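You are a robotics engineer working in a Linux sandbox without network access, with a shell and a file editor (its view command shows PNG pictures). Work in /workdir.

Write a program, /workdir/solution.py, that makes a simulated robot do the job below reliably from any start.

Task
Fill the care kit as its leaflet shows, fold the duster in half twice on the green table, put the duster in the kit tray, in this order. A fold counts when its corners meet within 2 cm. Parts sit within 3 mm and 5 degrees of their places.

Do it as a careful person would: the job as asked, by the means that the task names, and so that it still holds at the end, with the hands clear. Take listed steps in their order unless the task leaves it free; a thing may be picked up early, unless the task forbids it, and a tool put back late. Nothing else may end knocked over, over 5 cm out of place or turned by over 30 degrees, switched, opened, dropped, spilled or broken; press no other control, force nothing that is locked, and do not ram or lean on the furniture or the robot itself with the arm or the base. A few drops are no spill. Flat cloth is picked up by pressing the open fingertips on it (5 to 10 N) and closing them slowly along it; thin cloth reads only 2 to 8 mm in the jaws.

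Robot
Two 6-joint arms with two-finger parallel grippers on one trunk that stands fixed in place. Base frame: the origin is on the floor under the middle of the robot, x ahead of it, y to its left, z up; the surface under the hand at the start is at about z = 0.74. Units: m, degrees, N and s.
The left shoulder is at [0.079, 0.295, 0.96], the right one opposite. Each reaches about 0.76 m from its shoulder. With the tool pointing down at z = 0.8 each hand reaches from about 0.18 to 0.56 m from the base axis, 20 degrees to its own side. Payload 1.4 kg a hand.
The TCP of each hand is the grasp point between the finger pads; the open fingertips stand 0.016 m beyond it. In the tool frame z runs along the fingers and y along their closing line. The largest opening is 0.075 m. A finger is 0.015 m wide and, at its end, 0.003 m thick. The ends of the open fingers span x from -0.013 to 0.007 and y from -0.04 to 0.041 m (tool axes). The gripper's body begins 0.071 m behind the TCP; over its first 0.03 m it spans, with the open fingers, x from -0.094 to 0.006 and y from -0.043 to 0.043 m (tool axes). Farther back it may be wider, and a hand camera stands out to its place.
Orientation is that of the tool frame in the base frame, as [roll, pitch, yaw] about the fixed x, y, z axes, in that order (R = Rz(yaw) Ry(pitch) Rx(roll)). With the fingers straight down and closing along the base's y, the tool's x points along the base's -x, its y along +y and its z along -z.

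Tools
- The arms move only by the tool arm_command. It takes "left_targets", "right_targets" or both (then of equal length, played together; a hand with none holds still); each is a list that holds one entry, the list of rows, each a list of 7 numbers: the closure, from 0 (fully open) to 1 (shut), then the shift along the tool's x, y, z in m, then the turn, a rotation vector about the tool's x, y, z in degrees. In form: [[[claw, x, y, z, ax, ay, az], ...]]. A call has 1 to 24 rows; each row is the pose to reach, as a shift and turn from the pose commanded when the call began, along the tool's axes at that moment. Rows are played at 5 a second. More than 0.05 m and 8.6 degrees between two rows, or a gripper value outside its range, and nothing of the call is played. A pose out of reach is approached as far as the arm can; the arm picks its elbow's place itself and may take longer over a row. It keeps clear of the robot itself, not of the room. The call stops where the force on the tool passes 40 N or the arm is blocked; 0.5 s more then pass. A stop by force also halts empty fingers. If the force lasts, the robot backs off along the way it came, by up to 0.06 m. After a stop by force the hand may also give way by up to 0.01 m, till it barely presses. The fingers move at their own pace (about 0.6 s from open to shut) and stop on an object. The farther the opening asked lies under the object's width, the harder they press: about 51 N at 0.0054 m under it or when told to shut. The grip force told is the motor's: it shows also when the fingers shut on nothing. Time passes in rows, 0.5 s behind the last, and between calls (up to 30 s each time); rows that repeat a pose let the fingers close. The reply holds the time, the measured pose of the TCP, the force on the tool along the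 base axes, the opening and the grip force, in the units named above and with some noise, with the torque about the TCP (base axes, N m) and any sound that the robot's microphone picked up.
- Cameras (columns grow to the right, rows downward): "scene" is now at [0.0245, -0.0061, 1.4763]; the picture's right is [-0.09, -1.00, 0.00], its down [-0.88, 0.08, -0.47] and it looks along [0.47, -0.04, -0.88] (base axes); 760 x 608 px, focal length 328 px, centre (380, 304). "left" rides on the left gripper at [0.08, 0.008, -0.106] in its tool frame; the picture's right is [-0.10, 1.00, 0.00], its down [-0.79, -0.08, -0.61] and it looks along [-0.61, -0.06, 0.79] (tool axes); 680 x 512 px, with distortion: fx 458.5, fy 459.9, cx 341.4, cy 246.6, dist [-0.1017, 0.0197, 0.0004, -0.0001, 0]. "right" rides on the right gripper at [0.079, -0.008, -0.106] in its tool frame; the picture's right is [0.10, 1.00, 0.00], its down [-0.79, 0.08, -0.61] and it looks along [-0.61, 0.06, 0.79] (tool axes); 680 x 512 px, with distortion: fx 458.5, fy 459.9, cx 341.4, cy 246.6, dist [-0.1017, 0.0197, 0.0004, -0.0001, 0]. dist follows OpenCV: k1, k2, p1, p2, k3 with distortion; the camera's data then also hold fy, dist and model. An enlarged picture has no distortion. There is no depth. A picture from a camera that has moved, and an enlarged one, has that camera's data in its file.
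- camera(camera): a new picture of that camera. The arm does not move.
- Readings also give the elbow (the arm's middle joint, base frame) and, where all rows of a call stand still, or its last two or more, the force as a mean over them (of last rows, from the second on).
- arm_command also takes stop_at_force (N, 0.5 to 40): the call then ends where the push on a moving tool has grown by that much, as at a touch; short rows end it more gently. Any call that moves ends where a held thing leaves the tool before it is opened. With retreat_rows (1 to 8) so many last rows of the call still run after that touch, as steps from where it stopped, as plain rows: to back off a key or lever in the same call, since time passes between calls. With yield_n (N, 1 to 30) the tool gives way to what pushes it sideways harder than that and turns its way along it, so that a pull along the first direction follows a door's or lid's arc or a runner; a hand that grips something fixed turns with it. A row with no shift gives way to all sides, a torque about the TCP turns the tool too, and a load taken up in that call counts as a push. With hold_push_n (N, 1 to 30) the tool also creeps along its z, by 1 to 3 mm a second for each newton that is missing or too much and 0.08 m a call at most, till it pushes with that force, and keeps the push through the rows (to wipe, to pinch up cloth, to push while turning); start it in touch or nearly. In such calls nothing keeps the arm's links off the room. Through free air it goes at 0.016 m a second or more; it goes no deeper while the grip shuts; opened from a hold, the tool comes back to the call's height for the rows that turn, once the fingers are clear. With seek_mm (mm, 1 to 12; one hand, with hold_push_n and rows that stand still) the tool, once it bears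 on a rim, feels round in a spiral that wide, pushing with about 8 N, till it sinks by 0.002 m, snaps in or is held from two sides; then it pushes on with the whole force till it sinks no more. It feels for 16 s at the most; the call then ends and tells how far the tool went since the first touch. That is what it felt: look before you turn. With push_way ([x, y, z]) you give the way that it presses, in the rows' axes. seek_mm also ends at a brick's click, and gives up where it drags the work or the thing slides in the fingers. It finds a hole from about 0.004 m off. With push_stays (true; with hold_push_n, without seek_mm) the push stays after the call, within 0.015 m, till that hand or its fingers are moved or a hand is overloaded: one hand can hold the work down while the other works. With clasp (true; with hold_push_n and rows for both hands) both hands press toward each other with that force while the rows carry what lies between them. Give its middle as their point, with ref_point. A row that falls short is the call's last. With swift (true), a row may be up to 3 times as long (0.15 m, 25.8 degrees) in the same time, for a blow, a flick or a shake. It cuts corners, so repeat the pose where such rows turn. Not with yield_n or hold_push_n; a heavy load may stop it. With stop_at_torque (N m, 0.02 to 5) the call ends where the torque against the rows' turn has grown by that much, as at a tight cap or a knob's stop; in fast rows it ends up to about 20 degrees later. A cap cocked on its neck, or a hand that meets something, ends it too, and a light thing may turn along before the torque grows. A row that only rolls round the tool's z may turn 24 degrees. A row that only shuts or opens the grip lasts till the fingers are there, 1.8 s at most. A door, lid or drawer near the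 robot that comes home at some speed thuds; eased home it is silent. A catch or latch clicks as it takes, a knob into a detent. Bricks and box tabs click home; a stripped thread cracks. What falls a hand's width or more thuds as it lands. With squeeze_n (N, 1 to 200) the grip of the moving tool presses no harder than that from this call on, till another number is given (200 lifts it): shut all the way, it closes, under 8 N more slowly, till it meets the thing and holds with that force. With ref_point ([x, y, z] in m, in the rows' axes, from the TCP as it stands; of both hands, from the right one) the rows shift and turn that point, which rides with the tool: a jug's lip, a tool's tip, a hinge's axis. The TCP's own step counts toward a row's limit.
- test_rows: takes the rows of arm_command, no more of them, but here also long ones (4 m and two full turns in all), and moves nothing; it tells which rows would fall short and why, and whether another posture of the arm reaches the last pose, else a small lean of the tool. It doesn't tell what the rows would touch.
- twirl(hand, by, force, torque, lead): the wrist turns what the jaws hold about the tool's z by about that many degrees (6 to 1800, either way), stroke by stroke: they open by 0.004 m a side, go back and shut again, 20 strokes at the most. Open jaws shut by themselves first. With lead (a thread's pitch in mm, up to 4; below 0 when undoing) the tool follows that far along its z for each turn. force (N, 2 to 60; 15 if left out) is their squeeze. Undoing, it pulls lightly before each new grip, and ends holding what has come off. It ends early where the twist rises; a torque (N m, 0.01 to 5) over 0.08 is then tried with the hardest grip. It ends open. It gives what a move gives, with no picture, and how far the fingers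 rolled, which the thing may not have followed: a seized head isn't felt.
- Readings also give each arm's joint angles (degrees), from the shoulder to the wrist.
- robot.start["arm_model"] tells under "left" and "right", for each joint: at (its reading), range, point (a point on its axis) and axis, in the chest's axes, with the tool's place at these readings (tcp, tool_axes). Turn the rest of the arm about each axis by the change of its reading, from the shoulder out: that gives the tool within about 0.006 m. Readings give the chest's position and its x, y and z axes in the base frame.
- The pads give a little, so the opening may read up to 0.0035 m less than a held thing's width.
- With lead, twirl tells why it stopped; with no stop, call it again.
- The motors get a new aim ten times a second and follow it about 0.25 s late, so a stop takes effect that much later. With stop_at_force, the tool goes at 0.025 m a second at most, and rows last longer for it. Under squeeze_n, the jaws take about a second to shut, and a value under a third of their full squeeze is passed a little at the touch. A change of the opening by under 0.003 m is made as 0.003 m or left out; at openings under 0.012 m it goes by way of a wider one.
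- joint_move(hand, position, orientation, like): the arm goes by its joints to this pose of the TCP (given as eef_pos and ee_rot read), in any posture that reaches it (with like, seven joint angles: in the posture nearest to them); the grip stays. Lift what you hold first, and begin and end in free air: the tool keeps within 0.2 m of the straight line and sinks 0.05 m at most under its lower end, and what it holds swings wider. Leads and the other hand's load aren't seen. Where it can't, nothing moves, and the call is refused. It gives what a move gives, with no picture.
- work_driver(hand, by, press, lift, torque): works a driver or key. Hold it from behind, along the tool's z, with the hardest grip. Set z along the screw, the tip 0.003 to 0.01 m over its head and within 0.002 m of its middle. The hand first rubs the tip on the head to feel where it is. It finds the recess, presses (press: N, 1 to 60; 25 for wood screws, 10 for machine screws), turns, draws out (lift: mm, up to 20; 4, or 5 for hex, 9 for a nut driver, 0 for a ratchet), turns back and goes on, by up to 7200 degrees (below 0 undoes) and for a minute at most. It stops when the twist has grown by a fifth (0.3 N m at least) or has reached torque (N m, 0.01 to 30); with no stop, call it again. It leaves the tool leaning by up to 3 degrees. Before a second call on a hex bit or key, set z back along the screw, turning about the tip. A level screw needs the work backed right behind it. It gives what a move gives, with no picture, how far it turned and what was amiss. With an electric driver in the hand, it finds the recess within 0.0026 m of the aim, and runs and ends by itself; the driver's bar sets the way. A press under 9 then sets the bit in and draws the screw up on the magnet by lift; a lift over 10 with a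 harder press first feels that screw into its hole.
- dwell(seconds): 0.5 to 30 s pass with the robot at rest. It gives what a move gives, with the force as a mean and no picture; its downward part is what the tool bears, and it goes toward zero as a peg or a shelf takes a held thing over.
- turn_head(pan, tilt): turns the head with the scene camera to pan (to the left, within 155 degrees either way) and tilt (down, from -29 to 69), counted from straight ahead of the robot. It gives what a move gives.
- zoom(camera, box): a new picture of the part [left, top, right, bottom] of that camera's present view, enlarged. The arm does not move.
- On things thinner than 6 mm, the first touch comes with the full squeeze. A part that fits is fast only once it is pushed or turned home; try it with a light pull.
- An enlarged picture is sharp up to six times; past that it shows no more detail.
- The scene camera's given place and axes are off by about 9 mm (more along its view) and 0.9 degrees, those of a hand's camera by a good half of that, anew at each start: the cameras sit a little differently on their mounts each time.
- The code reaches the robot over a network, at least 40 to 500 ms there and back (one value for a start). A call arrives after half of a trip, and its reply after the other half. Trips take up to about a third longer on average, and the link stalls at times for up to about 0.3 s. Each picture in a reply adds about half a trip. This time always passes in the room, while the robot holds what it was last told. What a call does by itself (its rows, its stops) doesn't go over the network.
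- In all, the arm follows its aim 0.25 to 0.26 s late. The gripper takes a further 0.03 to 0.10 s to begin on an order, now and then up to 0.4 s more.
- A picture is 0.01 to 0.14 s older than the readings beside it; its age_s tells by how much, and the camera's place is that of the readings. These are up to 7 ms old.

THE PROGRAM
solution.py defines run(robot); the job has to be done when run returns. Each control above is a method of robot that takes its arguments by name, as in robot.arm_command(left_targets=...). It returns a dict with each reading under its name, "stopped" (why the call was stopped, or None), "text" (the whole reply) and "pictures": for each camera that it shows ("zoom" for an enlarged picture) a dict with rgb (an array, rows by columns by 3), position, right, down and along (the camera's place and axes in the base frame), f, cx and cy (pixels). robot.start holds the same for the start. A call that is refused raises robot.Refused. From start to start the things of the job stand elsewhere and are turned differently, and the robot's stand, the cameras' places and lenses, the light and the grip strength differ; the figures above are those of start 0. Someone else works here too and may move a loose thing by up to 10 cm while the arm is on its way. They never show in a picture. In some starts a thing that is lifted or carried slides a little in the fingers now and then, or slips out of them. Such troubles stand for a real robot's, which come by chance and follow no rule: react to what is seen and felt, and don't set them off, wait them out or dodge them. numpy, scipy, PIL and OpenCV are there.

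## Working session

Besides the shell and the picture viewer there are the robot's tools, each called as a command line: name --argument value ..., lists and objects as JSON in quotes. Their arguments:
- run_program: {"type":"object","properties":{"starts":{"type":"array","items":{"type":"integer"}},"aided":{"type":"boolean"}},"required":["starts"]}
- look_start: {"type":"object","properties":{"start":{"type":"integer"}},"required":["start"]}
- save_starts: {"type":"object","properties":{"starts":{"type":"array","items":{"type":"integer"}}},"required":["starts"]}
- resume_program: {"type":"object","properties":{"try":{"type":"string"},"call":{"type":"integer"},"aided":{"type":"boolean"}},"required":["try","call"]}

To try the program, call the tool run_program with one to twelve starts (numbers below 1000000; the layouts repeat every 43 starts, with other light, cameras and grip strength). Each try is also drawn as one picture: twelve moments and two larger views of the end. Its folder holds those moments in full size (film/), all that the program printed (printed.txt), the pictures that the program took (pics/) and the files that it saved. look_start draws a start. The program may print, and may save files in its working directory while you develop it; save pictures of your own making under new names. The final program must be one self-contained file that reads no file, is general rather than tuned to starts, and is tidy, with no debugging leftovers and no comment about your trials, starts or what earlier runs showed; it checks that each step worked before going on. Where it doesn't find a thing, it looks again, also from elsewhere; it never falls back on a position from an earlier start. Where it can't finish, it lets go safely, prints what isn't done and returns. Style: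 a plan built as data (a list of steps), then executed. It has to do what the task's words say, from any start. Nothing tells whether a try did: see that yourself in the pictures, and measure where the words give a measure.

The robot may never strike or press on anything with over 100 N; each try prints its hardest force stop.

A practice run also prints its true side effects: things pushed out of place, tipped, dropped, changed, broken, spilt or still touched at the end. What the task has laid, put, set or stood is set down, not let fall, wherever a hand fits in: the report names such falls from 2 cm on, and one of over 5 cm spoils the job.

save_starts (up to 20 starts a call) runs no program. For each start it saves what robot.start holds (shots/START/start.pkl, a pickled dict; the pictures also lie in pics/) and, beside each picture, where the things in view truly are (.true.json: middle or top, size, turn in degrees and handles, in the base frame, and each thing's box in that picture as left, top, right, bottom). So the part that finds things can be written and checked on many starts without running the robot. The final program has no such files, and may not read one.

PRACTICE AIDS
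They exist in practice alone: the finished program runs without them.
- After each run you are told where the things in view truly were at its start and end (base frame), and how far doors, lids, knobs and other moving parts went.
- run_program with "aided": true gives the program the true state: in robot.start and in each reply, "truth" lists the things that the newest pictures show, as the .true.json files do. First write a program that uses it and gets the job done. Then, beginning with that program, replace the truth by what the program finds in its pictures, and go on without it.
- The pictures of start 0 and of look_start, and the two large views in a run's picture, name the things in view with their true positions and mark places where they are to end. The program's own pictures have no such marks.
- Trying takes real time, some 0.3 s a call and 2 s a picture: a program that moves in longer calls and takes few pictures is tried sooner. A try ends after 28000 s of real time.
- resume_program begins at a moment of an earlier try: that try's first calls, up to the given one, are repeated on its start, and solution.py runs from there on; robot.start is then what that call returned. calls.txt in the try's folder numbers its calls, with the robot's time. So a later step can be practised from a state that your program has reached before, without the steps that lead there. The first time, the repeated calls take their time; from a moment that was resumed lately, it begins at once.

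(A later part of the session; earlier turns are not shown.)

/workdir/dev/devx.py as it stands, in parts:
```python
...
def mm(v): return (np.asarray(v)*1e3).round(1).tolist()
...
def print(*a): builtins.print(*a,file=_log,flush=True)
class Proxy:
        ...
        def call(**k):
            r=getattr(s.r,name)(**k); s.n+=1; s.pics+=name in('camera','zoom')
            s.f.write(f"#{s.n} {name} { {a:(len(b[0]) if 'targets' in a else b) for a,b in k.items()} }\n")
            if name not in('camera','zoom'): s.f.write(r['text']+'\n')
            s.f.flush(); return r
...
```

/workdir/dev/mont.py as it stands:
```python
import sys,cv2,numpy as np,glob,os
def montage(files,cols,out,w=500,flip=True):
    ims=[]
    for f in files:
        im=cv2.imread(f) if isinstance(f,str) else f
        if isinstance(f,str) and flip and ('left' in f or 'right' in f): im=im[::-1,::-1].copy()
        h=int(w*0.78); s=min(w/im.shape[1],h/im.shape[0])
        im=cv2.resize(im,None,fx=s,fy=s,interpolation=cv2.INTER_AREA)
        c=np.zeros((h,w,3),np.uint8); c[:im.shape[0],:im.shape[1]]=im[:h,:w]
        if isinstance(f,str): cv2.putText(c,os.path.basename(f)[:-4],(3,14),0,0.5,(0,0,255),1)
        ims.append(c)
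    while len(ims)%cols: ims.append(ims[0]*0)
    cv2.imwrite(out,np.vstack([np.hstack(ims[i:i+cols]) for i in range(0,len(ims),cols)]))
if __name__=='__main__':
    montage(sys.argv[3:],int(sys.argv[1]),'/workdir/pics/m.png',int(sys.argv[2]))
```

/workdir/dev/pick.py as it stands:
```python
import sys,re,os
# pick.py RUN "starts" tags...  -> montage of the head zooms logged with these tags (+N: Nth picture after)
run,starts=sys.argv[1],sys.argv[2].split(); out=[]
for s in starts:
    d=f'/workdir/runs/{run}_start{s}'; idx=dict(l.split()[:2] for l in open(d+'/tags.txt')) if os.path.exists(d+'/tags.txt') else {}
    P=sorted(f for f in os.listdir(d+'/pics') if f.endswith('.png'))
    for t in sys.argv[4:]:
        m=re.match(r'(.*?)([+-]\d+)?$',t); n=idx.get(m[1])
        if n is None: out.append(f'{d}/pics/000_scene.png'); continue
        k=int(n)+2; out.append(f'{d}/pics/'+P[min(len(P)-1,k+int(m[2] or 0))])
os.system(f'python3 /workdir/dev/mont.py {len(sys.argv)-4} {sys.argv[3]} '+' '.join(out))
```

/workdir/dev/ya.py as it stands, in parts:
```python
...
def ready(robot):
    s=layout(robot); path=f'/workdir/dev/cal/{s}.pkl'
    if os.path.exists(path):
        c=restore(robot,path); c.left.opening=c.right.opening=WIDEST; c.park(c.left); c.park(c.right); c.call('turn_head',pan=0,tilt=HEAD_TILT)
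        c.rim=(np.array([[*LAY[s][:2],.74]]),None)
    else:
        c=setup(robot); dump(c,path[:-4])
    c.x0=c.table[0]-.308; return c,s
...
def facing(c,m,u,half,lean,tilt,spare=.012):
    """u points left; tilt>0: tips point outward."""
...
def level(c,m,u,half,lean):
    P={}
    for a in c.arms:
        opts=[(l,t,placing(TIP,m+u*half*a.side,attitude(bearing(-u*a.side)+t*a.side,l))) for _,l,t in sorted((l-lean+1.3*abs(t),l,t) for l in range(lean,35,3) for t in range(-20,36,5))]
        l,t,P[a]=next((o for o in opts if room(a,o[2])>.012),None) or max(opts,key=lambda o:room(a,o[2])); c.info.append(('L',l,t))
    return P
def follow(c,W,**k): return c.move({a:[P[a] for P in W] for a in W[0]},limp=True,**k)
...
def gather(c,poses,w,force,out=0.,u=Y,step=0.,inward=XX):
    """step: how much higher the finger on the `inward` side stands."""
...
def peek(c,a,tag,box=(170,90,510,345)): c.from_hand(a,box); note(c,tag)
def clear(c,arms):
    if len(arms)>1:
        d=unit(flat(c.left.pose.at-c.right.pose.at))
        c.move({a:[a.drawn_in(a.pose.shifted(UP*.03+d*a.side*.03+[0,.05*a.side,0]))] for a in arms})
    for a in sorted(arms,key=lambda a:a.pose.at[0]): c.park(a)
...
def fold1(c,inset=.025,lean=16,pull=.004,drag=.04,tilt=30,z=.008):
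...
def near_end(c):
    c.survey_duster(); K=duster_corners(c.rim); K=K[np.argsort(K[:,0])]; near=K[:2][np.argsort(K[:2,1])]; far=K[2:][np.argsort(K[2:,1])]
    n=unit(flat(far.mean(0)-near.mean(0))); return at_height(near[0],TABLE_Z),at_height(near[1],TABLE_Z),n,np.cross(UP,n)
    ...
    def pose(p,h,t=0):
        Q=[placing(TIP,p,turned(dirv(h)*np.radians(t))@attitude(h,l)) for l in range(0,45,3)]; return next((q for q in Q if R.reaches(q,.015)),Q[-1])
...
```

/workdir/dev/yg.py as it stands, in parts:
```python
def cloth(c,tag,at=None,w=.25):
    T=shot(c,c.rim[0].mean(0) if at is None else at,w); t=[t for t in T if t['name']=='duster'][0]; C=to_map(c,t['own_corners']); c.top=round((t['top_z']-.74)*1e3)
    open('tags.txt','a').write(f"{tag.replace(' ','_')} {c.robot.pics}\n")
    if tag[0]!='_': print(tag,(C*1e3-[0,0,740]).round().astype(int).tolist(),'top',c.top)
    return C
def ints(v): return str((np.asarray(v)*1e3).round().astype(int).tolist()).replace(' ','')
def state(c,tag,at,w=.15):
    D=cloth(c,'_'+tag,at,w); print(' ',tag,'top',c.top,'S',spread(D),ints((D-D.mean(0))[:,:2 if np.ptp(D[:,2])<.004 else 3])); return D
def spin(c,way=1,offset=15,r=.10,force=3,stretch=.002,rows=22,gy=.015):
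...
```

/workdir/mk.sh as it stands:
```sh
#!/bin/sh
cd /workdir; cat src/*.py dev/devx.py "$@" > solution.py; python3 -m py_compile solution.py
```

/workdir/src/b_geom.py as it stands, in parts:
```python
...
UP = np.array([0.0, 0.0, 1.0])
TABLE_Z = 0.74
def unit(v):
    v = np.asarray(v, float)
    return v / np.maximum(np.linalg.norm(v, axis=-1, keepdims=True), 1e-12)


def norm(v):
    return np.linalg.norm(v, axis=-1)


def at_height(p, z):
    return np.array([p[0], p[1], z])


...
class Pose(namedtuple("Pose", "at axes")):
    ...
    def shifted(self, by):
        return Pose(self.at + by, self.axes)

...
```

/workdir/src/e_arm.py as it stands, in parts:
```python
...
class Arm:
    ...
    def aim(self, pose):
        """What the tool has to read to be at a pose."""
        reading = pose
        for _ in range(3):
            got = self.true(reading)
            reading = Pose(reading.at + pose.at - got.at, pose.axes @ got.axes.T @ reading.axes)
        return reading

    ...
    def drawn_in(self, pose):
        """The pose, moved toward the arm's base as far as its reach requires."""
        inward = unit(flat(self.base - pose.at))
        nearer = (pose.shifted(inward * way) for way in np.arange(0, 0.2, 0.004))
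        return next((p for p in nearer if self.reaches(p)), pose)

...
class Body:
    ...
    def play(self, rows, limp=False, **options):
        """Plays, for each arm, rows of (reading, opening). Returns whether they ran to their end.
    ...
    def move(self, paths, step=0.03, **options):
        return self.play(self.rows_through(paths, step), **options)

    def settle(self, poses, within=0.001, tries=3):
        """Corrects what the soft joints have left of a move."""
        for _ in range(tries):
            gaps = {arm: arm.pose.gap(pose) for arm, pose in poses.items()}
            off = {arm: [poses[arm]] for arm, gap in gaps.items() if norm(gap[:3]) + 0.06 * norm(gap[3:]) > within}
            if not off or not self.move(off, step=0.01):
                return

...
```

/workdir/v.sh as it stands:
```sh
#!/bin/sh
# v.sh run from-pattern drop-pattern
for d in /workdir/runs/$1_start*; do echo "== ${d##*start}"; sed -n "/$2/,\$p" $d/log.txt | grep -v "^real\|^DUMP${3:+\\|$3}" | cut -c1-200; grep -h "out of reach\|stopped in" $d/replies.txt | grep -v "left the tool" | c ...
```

```bash
cd /workdir && ./v.sh 047 '^spun' ' in \|shut\|open\|laid2\|hang2\|edge\|off by' | cut -c1-130; python3 dev/pick.py 047 "0 10 28 8" 280 _sloppy _twisted inr onr _ramp onl _hang1
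```

```text
== 0
spun None GAPS [-8,-1] [-5,1] angle 4
VAR {}
 gath [8,37,40,36]
  sloppy top 28 S 44.6 [[30,3],[-8,6],[-9,2],[-13,-10]]
  twisted top 29 S 40.8 [[0,29],[-6,-8],[-3,-9],[9,-11]]
  ramp top 70 S 39.8 [[-2,28],[-6,-9],[-2,-10],[11,-10]]
  held top 70 S 39.1 [[-3,28],[-5,-10],[-1,-11],[8,-8]]
   [0.0073, 0.0018] [(34, 50, 34, 50), (34, 45, 34, 40)]
  hang1 top 188 S 163.9 [[36,82,25],[-35,-59,-19],[-34,-56,-20],[33,32,15]]
  laid1 top 30 S 155.3 [[-11,91],[0,-64],[2,-61],[9,34]]
  END top 31 S 205.7 [[-21,112],[9,-91],[12,-76],[0,55]]
== 10
spun None GAPS [-8,-1] [-10,0] angle 3
VAR {'rise': 0.08}
 gath [25,34,43,34]
  sloppy top 31 S 47.5 [[14,14],[7,1],[-12,-25],[-10,10]]
  twisted top 29 S 47.5 [[-14,14],[-1,7],[25,-13],[-11,-8]]
  ramp top 104 S 71.3 [[-22,21],[11,2],[37,-19],[-25,-4]]
  held top 104 S 79.4 [[-26,21],[12,2],[42,-20],[-29,-3]]
   [0.0019, 0.0022] [(34, 50, 34, 50), (34, 45, 34, 40)]
  hang1 top 207 S 116.7 [[-3,35,39],[-5,14,-3],[13,-39,-49],[-5,-11,12]]
  laid1 top 45 S 120.7 [[-41,37],[-1,13],[52,-39],[-10,-11]]
  END top 37 S 120.3 [[-41,43],[-2,14],[49,-38],[-6,-19]]
== 14
spun None GAPS [-7,-1] [-9,1] angle 4
VAR {'pinned': False}
 gath [19,23,28,29]
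  sloppy top 44 S 167.3 [[70,77],[-56,66],[-2,-74],[-11,-69]]
  twisted top 43 S 171.3 [[-57,86],[-82,-39],[69,-19],[69,-29]]
  twisted top 42 S 175.1 [[-47,93],[-88,-27],[67,-26],[67,-39]]
  ramp top 102 S 178.9 [[-56,92],[-74,-23],[73,-32],[58,-37]]
  held top 103 S 177.7 [[-59,88],[-68,-22],[71,-32],[55,-35]]
   [0.0025, 0.0022] [(34, 50, 34, 50), (34, 45, 34, 25)]
  hang1 top 216 S 194.6 [[4,92,50],[-33,19,56],[5,-62,-68],[25,-49,-38]]
  laid1 top 48 S 217.4 [[-53,104],[-71,5],[76,-71],[47,-38]]
  END top 42 S 194.2 [[-46,104,-4],[-61,0,-4],[57,-60,-4],[49,-43,14]]
== 28
spun None GAPS [-9,0] [-7,0] angle 4
VAR {'S': {'wc': 0.075}}
 gath [13,35,38,30]
  sloppy top 19 S 46.3 [[28,15],[-12,-8],[-11,-10],[-5,2]]
  twisted top 19 S 47.2 [[-15,28],[8,-12],[10,-12],[-2,-5]]
  ramp top 81 S 49.2 [[-18,28],[9,-12],[11,-12],[-3,-4]]
  held top 81 S 60.2 [[-21,30],[15,-15],[19,-16],[-14,1]]
   [0.0024, 0.0018] [(34, 50, 34, 50), (34, 45, 34, 30)]
  hang1 top 213 S 86.8 [[-2,30,26],[0,-7,-12],[-8,-26,-40],[11,4,25]]
  laid1 top 49 S 90.6 [[-30,34],[12,-7],[36,-29],[-18,2]]
  END top 31 S 91.3 [[-23,40],[10,-9],[29,-35],[-17,4]]
== 29
spun None GAPS [-14,-1] [-16,10] angle 5
VAR {'rise': 0.04, 'ib': 0.03}
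 gath [25,32,33,31]
  sloppy top 38 S 175.2 [[62,84],[-56,64],[5,-81],[-11,-67]]
  twisted top 37 S 165.5 [[-33,94],[-84,-11],[64,-37],[53,-47]]
  twisted top 36 S 180.6 [[-36,104],[-86,-7],[68,-44],[54,-52]]
  ramp top 34 S 183.1 [[-36,106],[-86,-7],[68,-45],[54,-53]]
  held top 34 S 178.9 [[-33,103],[-88,-6],[68,-45],[54,-53]]
   [0.0016, 0.0] [(34, 50, 34, 35), (34, 45, 34, 20)]
  hang1 top 174 S 152.4 [[6,99,-29],[-8,-2,85],[7,-46,-29],[-5,-51,-28]]
  laid1 top 47 S 149.5 [[46,90],[-78,6],[22,-45],[9,-51]]
  END top 54 S 162.6 [[58,93,-2],[-66,14,3],[14,-51,-2],[-6,-56,-1]]
== 8
spun None GAPS [-8,-1] [-9,0] angle 4
VAR {'reach': 0.032}
 gath [24,43,45,30]
  sloppy top 24 S 42.2 [[22,9],[-14,-7],[-12,-15],[5,13]]
  twisted top 22 S 43.0 [[-7,23],[6,-15],[15,-15],[-13,7]]
  ramp top 86 S 48.6 [[-10,24],[10,-16],[19,-16],[-18,8]]
  held top 86 S 60.8 [[-14,25],[15,-18],[26,-18],[-28,11]]
   [0.0021, 0.0021] [(34, 50, 34, 50), (34, 45, 34, 30)]
  hang1 top 211 S 165.3 [[-8,74,37],[-6,-63,-45],[3,-69,-45],[11,58,51]]
  laid1 top 49 S 220.6 [[-57,100,-3],[54,-79,-3],[59,-88,-3],[-55,67,8]]
  END top 42 S 249.5 [[-55,116],[47,-97],[56,-107],[-47,88]]
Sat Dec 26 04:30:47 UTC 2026
```

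View /workdir/pics/m.png

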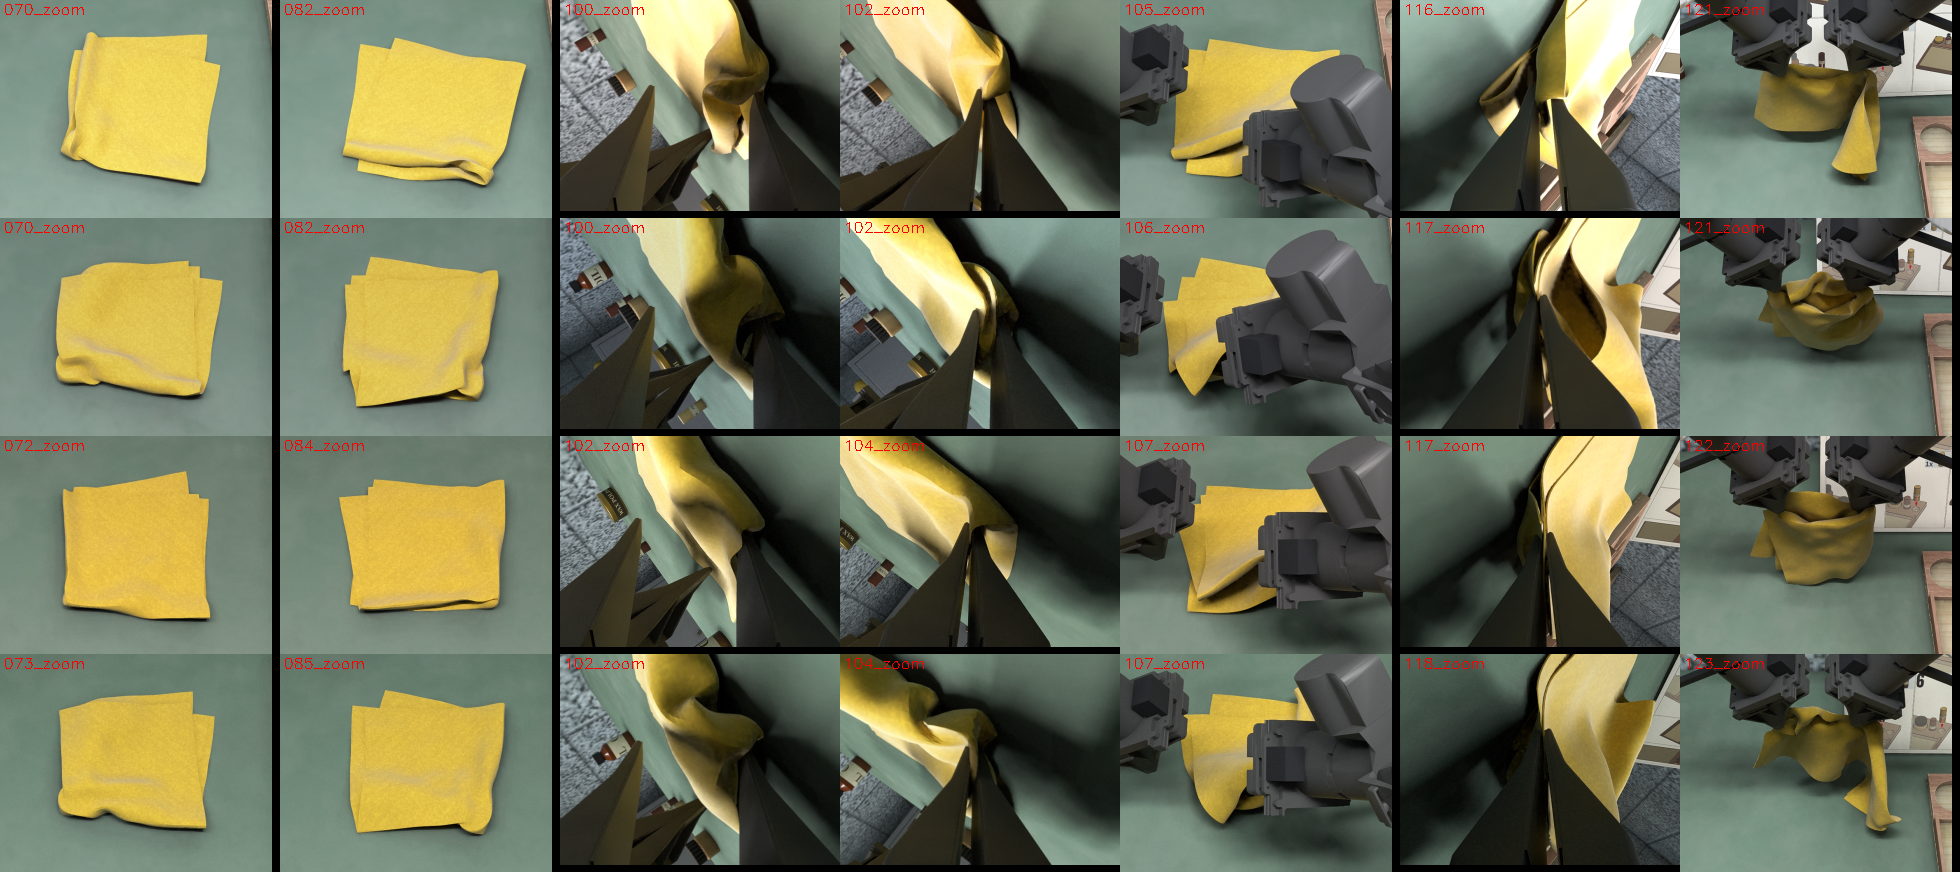

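```bash
cd /workdir
cat > dev/yh.py <<'E'
def end_pinch(c,C,a0=-.004,w=.041,force=12,ia=.013,ic=.022,lean=28,out=.008,st=.0005,static=0.):
    R,Lf=c.right,c.left; Cl,O,n,u=near_end(c); d=a0+w/2; c.info=[]
    ats={R:Cl+n*(d-.002)+u*ic,Lf:O+n*(d-.003)-u*ia}; M=(ats[R]+ats[Lf])/2; half=norm(ats[R]-ats[Lf])/2; v=unit(ats[Lf]-ats[R])
    got=gather(c,level(c,M,v,half,lean),w,force,out,u,{Lf:st},n); half=norm(got[R]-got[Lf])/2; peek(c,Lf,'jaws')
    D=cloth(c,'_pinched',M+n*.1,.22); print(' gath',ints((D-C)@n),'half',mm(half)); assert .001<min(a.width for a in c.arms)<.012
    return at_height((got[R]+got[Lf])/2,TABLE_Z),u,half,a0+w
def slay(c,C,P={},drag=.03,tilt=0,zl=.010,wo=.04,more=.015,pull=.001,lean=28,back=None,static=1.,side=.013):
    M,u,half,g=end_pinch(c,C,**P); half+=pull; L=.323-g+.002; c.info=[]; xf=max(.30,c.x0+.03); y=M[1]; back=g-.006 if back is None else back
    F=lambda x,z,t,y=y,u=Y:facing(c,np.array([x,y,TABLE_Z+z]),u,half,lean,t)
    follow(c,[facing(c,M+UP*.03,u,half,lean,0),F(M[0]+.02,.15,0),F(M[0]+.06,.25,0),F(max(xf,.36),L+.02,0),F(xf-drag,L+.02,0)],step=.02); c.call('dwell',seconds=1)
    D=cloth(c,'_hang',np.array([xf,y,.85]),.25); print('  hang',ints(D-[xf-drag,y,TABLE_Z+L+.02]))
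    run=.16+more
    follow(c,[F(xf-drag*.6,L+.002,0),F(xf+.03,L-.03,5),F(xf+run*.6,L-run*.6,12),F(xf+run+.012,L-run+.005,20)],step=.012)
    D=cloth(c,'_half',np.array([xf+.08,y,.74]),.2); print('  half free',ints(D[[1,2]]-[xf,y+half+side,.74]))
    E=D[[1,2]].mean(0); T=E+[back,-half-side,0]; k=np.array([xf+run,y]); v=unit(np.r_[T[:2]-k,0]); v=Y
    follow(c,[F((xf+run+T[0])/2+.01,(L-run)*.6,tilt*.5+8,(y+T[1])/2),F(T[0]+.02,zl+.018,tilt,T[1]),F(T[0],zl,tilt,T[1])],step=.012); Q=F(T[0],zl,tilt,T[1]); c.settle(Q,.002,1); t=c.info[-1][0]
    mid=E+[.07,-.08,0]; state(c,'placed',mid); print('  plan',c.info); peek(c,c.left,'h1')
    cl=XX*np.cos(np.radians(t))+UP*np.sin(np.radians(t)); sh=-cl*wo/2*static*(t<=0)+UP*abs(cl[2])*wo/2*(t>0)
    c.play({a:[(a.aim(p.shifted(sh*k)),wo*k) for k in (.15,.3,.5,.75,1,1,1)] for a,p in Q.items()},limp=True); state(c,'open',mid); peek(c,c.left,'h2')
    c.move({a:[a.drawn_in(a.pose.shifted(UP*.04-XX*.005))] for a in c.arms},step=.008,limp=True); peek(c,c.left,'h3'); clear(c,c.arms); return state(c,'END',mid)
E
cat > dev/y1.py <<'E'
def experiment(robot):
    c,s=ready(robot); fold1(c); C=spin(c,1)
    W=dict(a0=.003,w=.056,force=15,st=0)
    J={0:{},10:dict(tilt=-25),14:dict(tilt=-12,zl=.016,drag=.015),28:dict(P=W),29:dict(P=W,tilt=-25,drag=.05),8:dict(P=dict(a0=.002,w=.047,force=16,st=0),tilt=-12,wo=.055)}[s]; print('VAR',J)
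    slay(c,C,**J)
E
./mk.sh dev/ya.py dev/yb.py dev/yd.py dev/yg.py dev/yh.py dev/y1.py
```

```text
(no output)
```

run_program --starts '[0,10,14,28,29,8]' --aided true

```text
start 0: the program ran to its end; ended at 135 s after 64 calls; force stops 0; side effects: none; picture: runs/048_start0/film.png
truly, at the start (base frame, m): polish tin middle [0.356, 0.335, 0.755], turned 120.0 degrees; oil bottle middle [0.445, 0.283, 0.779], turned 68.0 degrees; buffing brush middle [0.637, 0.288, 0.759], turned 42.0 degrees; filler stick middle [0.701, 0.227, 0.765], turned -64.0 degrees; filler stick middle [0.264, 0.264, 0.765], turned -78.0 degrees; duster middle [0.423, 0.032, 0.74], its own corners [[0.253, 0.196, 0.741], [0.262, -0.128, 0.741], [0.585, -0.125, 0.741], [0.576, 0.198, 0.741]], 100% lying open; green table top [0.535, -0.02, 0.74], turned -90.0 degrees; kit tray top [0.389, -0.286, 0.745], turned -90.0 degrees; kit tray middle [0.43, -0.286, 0.753], turned -90.0 degrees
truly, at the end (base frame, m): polish tin middle [0.356, 0.335, 0.755], turned 120.0 degrees; oil bottle middle [0.445, 0.283, 0.779], turned 68.0 degrees; buffing brush middle [0.637, 0.288, 0.759], turned 42.0 degrees; filler stick middle [0.701, 0.227, 0.765], turned -64.0 degrees; filler stick middle [0.264, 0.264, 0.765], turned -78.0 degrees; duster middle [0.36, -0.008, 0.745], its own corners [[0.307, 0.069, 0.743], [0.282, 0.076, 0.741], [0.293, 0.082, 0.741], [0.302, 0.065, 0.751]], 28% lying open; green table top [0.535, -0.02, 0.74], turned -90.0 degrees; kit tray top [0.389, -0.286, 0.745], turned -90.0 degrees

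start 10: the program ran to its end; ended at 137 s after 67 calls; force stops 0; side effects: none; picture: runs/048_start10/film.png
truly, at the start (base frame, m): polish tin middle [0.428, 0.342, 0.755], turned -80.0 degrees; oil bottle middle [0.648, 0.422, 0.779], turned -50.0 degrees; buffing brush middle [0.514, 0.308, 0.759], turned -131.0 degrees; filler stick middle [0.561, 0.388, 0.765], turned 73.0 degrees; filler stick middle [0.338, 0.396, 0.765], turned 82.0 degrees; duster middle [0.489, 0.084, 0.74], its own corners [[0.312, 0.242, 0.741], [0.333, -0.081, 0.741], [0.655, -0.067, 0.741], [0.635, 0.256, 0.741]], 100% lying open; green table top [0.585, 0.03, 0.74], turned -90.0 degrees; kit tray top [0.439, -0.236, 0.745], turned -90.0 degrees; kit tray middle [0.48, -0.236, 0.753], turned -90.0 degrees
truly, at the end (base frame, m): polish tin middle [0.428, 0.342, 0.755], turned -80.0 degrees; oil bottle middle [0.648, 0.422, 0.779], turned -50.0 degrees; buffing brush middle [0.514, 0.308, 0.759], turned -131.0 degrees; filler stick middle [0.561, 0.388, 0.765], turned 73.0 degrees; filler stick middle [0.338, 0.396, 0.765], turned 82.0 degrees; duster middle [0.367, 0.014, 0.745], its own corners [[0.297, 0.081, 0.742], [0.293, 0.101, 0.741], [0.305, 0.109, 0.741], [0.298, 0.078, 0.746]], 28% lying open; green table top [0.585, 0.03, 0.74], turned -90.0 degrees; kit tray top [0.439, -0.236, 0.745], turned -90.0 degrees

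start 14: the program ran to its end; ended at 130 s after 64 calls; force stops 0; side effects: none; picture: runs/048_start14/film.png
truly, at the start (base frame, m): polish tin middle [0.423, 0.418, 0.755], turned 28.0 degrees; oil bottle middle [0.679, 0.383, 0.779], turned -144.0 degrees; buffing brush middle [0.544, 0.39, 0.759], turned 39.0 degrees; filler stick middle [0.738, 0.304, 0.765], turned 170.0 degrees; filler stick middle [0.523, 0.318, 0.765], turned 159.0 degrees; duster middle [0.537, 0.109, 0.74], its own corners [[0.358, 0.264, 0.741], [0.383, -0.058, 0.741], [0.705, -0.04, 0.741], [0.68, 0.282, 0.741]], 100% lying open; green table top [0.635, 0.03, 0.74], turned -90.0 degrees; kit tray top [0.489, -0.236, 0.745], turned -90.0 degrees; kit tray middle [0.53, -0.236, 0.753], turned -90.0 degrees
truly, at the end (base frame, m): polish tin middle [0.423, 0.418, 0.755], turned 28.0 degrees; oil bottle middle [0.679, 0.383, 0.779], turned -144.0 degrees; buffing brush middle [0.544, 0.39, 0.759], turned 39.0 degrees; filler stick middle [0.738, 0.304, 0.765], turned 170.0 degrees; filler stick middle [0.523, 0.318, 0.765], turned 159.0 degrees; duster middle [0.43, 0.018, 0.746], its own corners [[0.348, 0.08, 0.741], [0.35, 0.094, 0.741], [0.365, 0.101, 0.741], [0.36, 0.087, 0.751]], 26% lying open; green table top [0.635, 0.03, 0.74], turned -90.0 degrees; kit tray top [0.489, -0.236, 0.745], turned -90.0 degrees

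start 28: the program ran to its end; ended at 143 s after 66 calls; force stops 0; side effects: none; picture: runs/048_start28/film.png
truly, at the start (base frame, m): polish tin middle [0.632, 0.287, 0.755], turned 166.0 degrees; oil bottle middle [0.336, 0.251, 0.779], turned -75.0 degrees; buffing brush middle [0.282, 0.401, 0.759], turned -177.0 degrees; filler stick middle [0.551, 0.331, 0.765], turned 133.0 degrees; filler stick middle [0.334, 0.373, 0.765], turned -18.0 degrees; duster middle [0.435, 0.049, 0.74], its own corners [[0.238, 0.181, 0.741], [0.303, -0.136, 0.741], [0.621, -0.077, 0.741], [0.556, 0.239, 0.741]], 100% lying open; green table top [0.535, -0.02, 0.74], turned -90.0 degrees; kit tray top [0.389, -0.286, 0.745], turned -90.0 degrees; kit tray middle [0.43, -0.286, 0.753], turned -90.0 degrees
truly, at the end (base frame, m): polish tin middle [0.632, 0.287, 0.755], turned 166.0 degrees; oil bottle middle [0.336, 0.252, 0.779], turned -76.0 degrees; buffing brush middle [0.282, 0.401, 0.759], turned -177.0 degrees; filler stick middle [0.551, 0.331, 0.765], turned 133.0 degrees; filler stick middle [0.334, 0.373, 0.765], turned -18.0 degrees; duster middle [0.397, -0.036, 0.746], its own corners [[0.349, 0.037, 0.744], [0.32, 0.046, 0.741], [0.335, 0.056, 0.741], [0.348, 0.042, 0.746]], 27% lying open; green table top [0.535, -0.02, 0.74], turned -90.0 degrees; kit tray top [0.389, -0.286, 0.745], turned -90.0 degrees

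start 29: the program ran to its end; ended at 140 s after 66 calls; force stops 0; side effects: none; picture: runs/048_start29/film.png
truly, at the start (base frame, m): polish tin middle [0.556, 0.252, 0.755], turned -106.0 degrees; oil bottle middle [0.402, 0.236, 0.779], turned -160.0 degrees; buffing brush middle [0.468, 0.302, 0.759], turned -52.0 degrees; filler stick middle [0.468, 0.389, 0.765], turned -61.0 degrees; filler stick middle [0.609, 0.331, 0.765], turned 7.0 degrees; duster middle [0.549, 0.019, 0.74], its own corners [[0.373, 0.178, 0.741], [0.391, -0.145, 0.741], [0.714, -0.133, 0.741], [0.696, 0.189, 0.741]], 100% lying open; green table top [0.635, -0.02, 0.74], turned -90.0 degrees; kit tray top [0.489, -0.286, 0.745], turned -90.0 degrees; kit tray middle [0.53, -0.286, 0.753], turned -90.0 degrees
truly, at the end (base frame, m): polish tin middle [0.556, 0.252, 0.755], turned -106.0 degrees; oil bottle middle [0.402, 0.236, 0.779], turned -160.0 degrees; buffing brush middle [0.468, 0.302, 0.759], turned -52.0 degrees; filler stick middle [0.468, 0.389, 0.765], turned -61.0 degrees; filler stick middle [0.609, 0.331, 0.765], turned 7.0 degrees; duster middle [0.422, -0.102, 0.752], its own corners [[0.434, -0.056, 0.741], [0.314, -0.099, 0.74], [0.374, 0.022, 0.741], [0.377, -0.036, 0.754]], 27% lying open; green table top [0.635, -0.02, 0.74], turned -90.0 degrees; kit tray top [0.489, -0.292, 0.745], turned -89.0 degrees

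start 8: the program ran to its end; ended at 147 s after 65 calls; force stops 0; side effects: none; picture: runs/048_start8/film.png
truly, at the start (base frame, m): polish tin middle [0.301, 0.248, 0.755], turned 179.0 degrees; oil bottle middle [0.621, 0.328, 0.779], turned 78.0 degrees; buffing brush middle [0.386, 0.275, 0.759], turned 40.0 degrees; filler stick middle [0.478, 0.333, 0.765], turned -32.0 degrees; filler stick middle [0.456, 0.285, 0.765], turned -167.0 degrees; duster middle [0.434, 0.024, 0.74], its own corners [[0.269, 0.193, 0.741], [0.268, -0.131, 0.741], [0.591, -0.137, 0.741], [0.592, 0.186, 0.741]], 100% lying open; green table top [0.535, -0.02, 0.74], turned -90.0 degrees; kit tray top [0.389, -0.286, 0.745], turned -90.0 degrees; kit tray middle [0.43, -0.286, 0.753], turned -90.0 degrees
truly, at the end (base frame, m): polish tin middle [0.301, 0.248, 0.755], turned 179.0 degrees; oil bottle middle [0.621, 0.328, 0.779], turned 78.0 degrees; buffing brush middle [0.386, 0.275, 0.759], turned 40.0 degrees; filler stick middle [0.478, 0.333, 0.765], turned -32.0 degrees; filler stick middle [0.456, 0.285, 0.765], turned -167.0 degrees; duster middle [0.367, -0.095, 0.75], its own corners [[0.401, -0.046, 0.742], [0.309, -0.082, 0.769], [0.291, 0.029, 0.741], [0.327, -0.054, 0.75]], 29% lying open; green table top [0.535, -0.02, 0.74], turned -90.0 degrees; kit tray top [0.388, -0.295, 0.745], turned -88.0 degrees
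```

```bash
cd /workdir && ./v.sh 048 '^spun' 'plan' | cut -c1-150; python3 dev/pick.py 048 "0 10 14 28 29 8" 250 jaws _hang _half _placed h2 _END
```

```text
== 0
spun None GAPS [4,-4] [3,1] angle -3
VAR {}
 shut [[16.0, -5.0, -0.5], [13.7, 7.6, -2.2]] [0.0045, 0.0032] None
 gath [31,0,0,27] half 56.0
  hang [[-3,75,-9],[-2,46,-301],[11,60,-296],[-2,75,-1]]
  half free [[-19,-17,1],[-10,-8,1]]
  placed top 29 S 42.1 [[16,-5,0],[-22,2,-5],[-11,9,-5],[17,-6,8]]
  open top 26 S 24.1 [[10,-4,-1],[-13,3,-3],[-2,9,-3],[4,-8,8]]
  END top 23 S 26.0 [[11,-4,-1],[-14,3,-3],[-3,9,-3],[6,-8,7]]
== 10
spun None GAPS [4,-4] [5,1] angle -3
VAR {'tilt': -25}
 shut [[0.1, 6.6, -2.6], [3.2, -3.6, -0.8]] [0.0019, 0.0052] None
 gath [17,-13,-18,12] half 67.3
  hang [[-1,65,-4],[-15,54,-294],[3,62,-293],[-1,65,-2]]
  half free [[-19,-48,1],[-9,-37,1]]
  placed top 26 S 37.8 [[13,-11,3],[-19,7,-4],[-8,16,-4],[13,-11,5]]
  open top 22 S 32.2 [[-1,-11,-1],[-5,9,-2],[7,17,-2],[0,-14,3]]
  END top 22 S 32.2 [[-1,-11,-1],[-5,9,-2],[7,17,-2],[0,-14,3]]
== 14
spun None GAPS [3,-4] [5,-1] angle -2
VAR {'tilt': -12, 'zl': 0.016, 'drag': 0.015}
 shut [[15.6, -3.7, -2.6], [7.2, 3.9, -2.3]] [0.0025, 0.0024] None
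 gath [33,-5,-5,29] half 58.6
  hang [[0,73,-8],[-2,37,-299],[16,42,-298],[0,71,-4]]
  half free [[-7,-40,1],[7,-30,1]]
  placed top 37 S 44.8 [[16,-3,7],[-23,-1,-9],[-9,7,-9],[17,-4,11]]
  open top 30 S 26.4 [[-7,-10,-3],[-6,4,-3],[9,10,-3],[4,-4,8]]
  END top 31 S 27.0 [[-8,-10,-2],[-6,4,-2],[9,10,-2],[4,-4,8]]
== 28
spun None GAPS [6,-4] [5,1] angle -3
VAR {'P': {'a0': 0.003, 'w': 0.056, 'force': 15, 'st': 0}}
 shut [[9.2, -7.9, -0.1], [4.5, 5.6, -0.9]] [0.0035, 0.002] None
 gath [37,-14,-16,31] half 56.2
  hang [[-9,79,-5],[1,15,-266],[2,13,-261],[-9,79,-1]]
  half free [[16,-52,1],[31,-37,1]]
  placed top 32 S 54.1 [[22,-4,2],[-31,-2,-5],[-14,10,-5],[22,-4,6]]
  open top 29 S 30.5 [[11,-8,1],[-18,1,-2],[-3,11,-2],[10,-3,3]]
  END top 30 S 30.5 [[11,-8,1],[-18,1,-2],[-3,11,-2],[10,-3,3]]
== 29
spun None GAPS [6,-4] [5,4] angle -5
VAR {'P': {'a0': 0.003, 'w': 0.056, 'force': 15, 'st': 0}, 'tilt': -25, 'drag': 0.05}
 shut [[7.7, -2.8, -3.0], [3.4, 6.6, -2.0]] [0.0086, 0.0021] None
 gath [31,-12,-14,28] half 57.6
  hang [[-29,-60,-132],[-10,-82,-282],[10,9,-274],[-5,75,-3]]
  half free [[-25,-169,1],[9,-58,1]]
  placed top 40 S 141.5 [[54,-8,-4],[-62,-68,-4],[-12,64,-4],[20,12,14]]
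  open top 41 S 134.6 [[58,-13,-6],[-61,-58,-7],[-3,64,-6],[6,7,18]]
  END top 44 S 135.1 [[59,-13,-3],[-60,-57,-4],[-2,64,-3],[2,6,10]]
== 8
spun None GAPS [8,-8] [9,-8] angle -4
VAR {'P': {'a0': 0.002, 'w': 0.047, 'force': 16, 'st': 0}, 'tilt': -12, 'wo': 0.055}
 shut [[9.6, -7.4, -0.0], [4.3, 7.6, -1.3]] [0.0072, 0.0018] None
 gath [31,-9,-14,23] half 54.8
  hang [[-37,-23,-136],[31,-91,-295],[6,34,-290],[-8,59,4]]
  half free [[21,-175,29],[-18,-66,1]]
  placed top 40 S 139.9 [[68,-10,-9],[-34,-38,13],[-48,69,-14],[14,-21,11]]
  open top 39 S 133.2 [[68,-8,-10],[-24,-43,16],[-42,68,-12],[-2,-16,4]]
  END top 40 S 133.1 [[69,-8,-9],[-23,-44,18],[-41,67,-10],[-5,-16,-1]]
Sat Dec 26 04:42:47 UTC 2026
```

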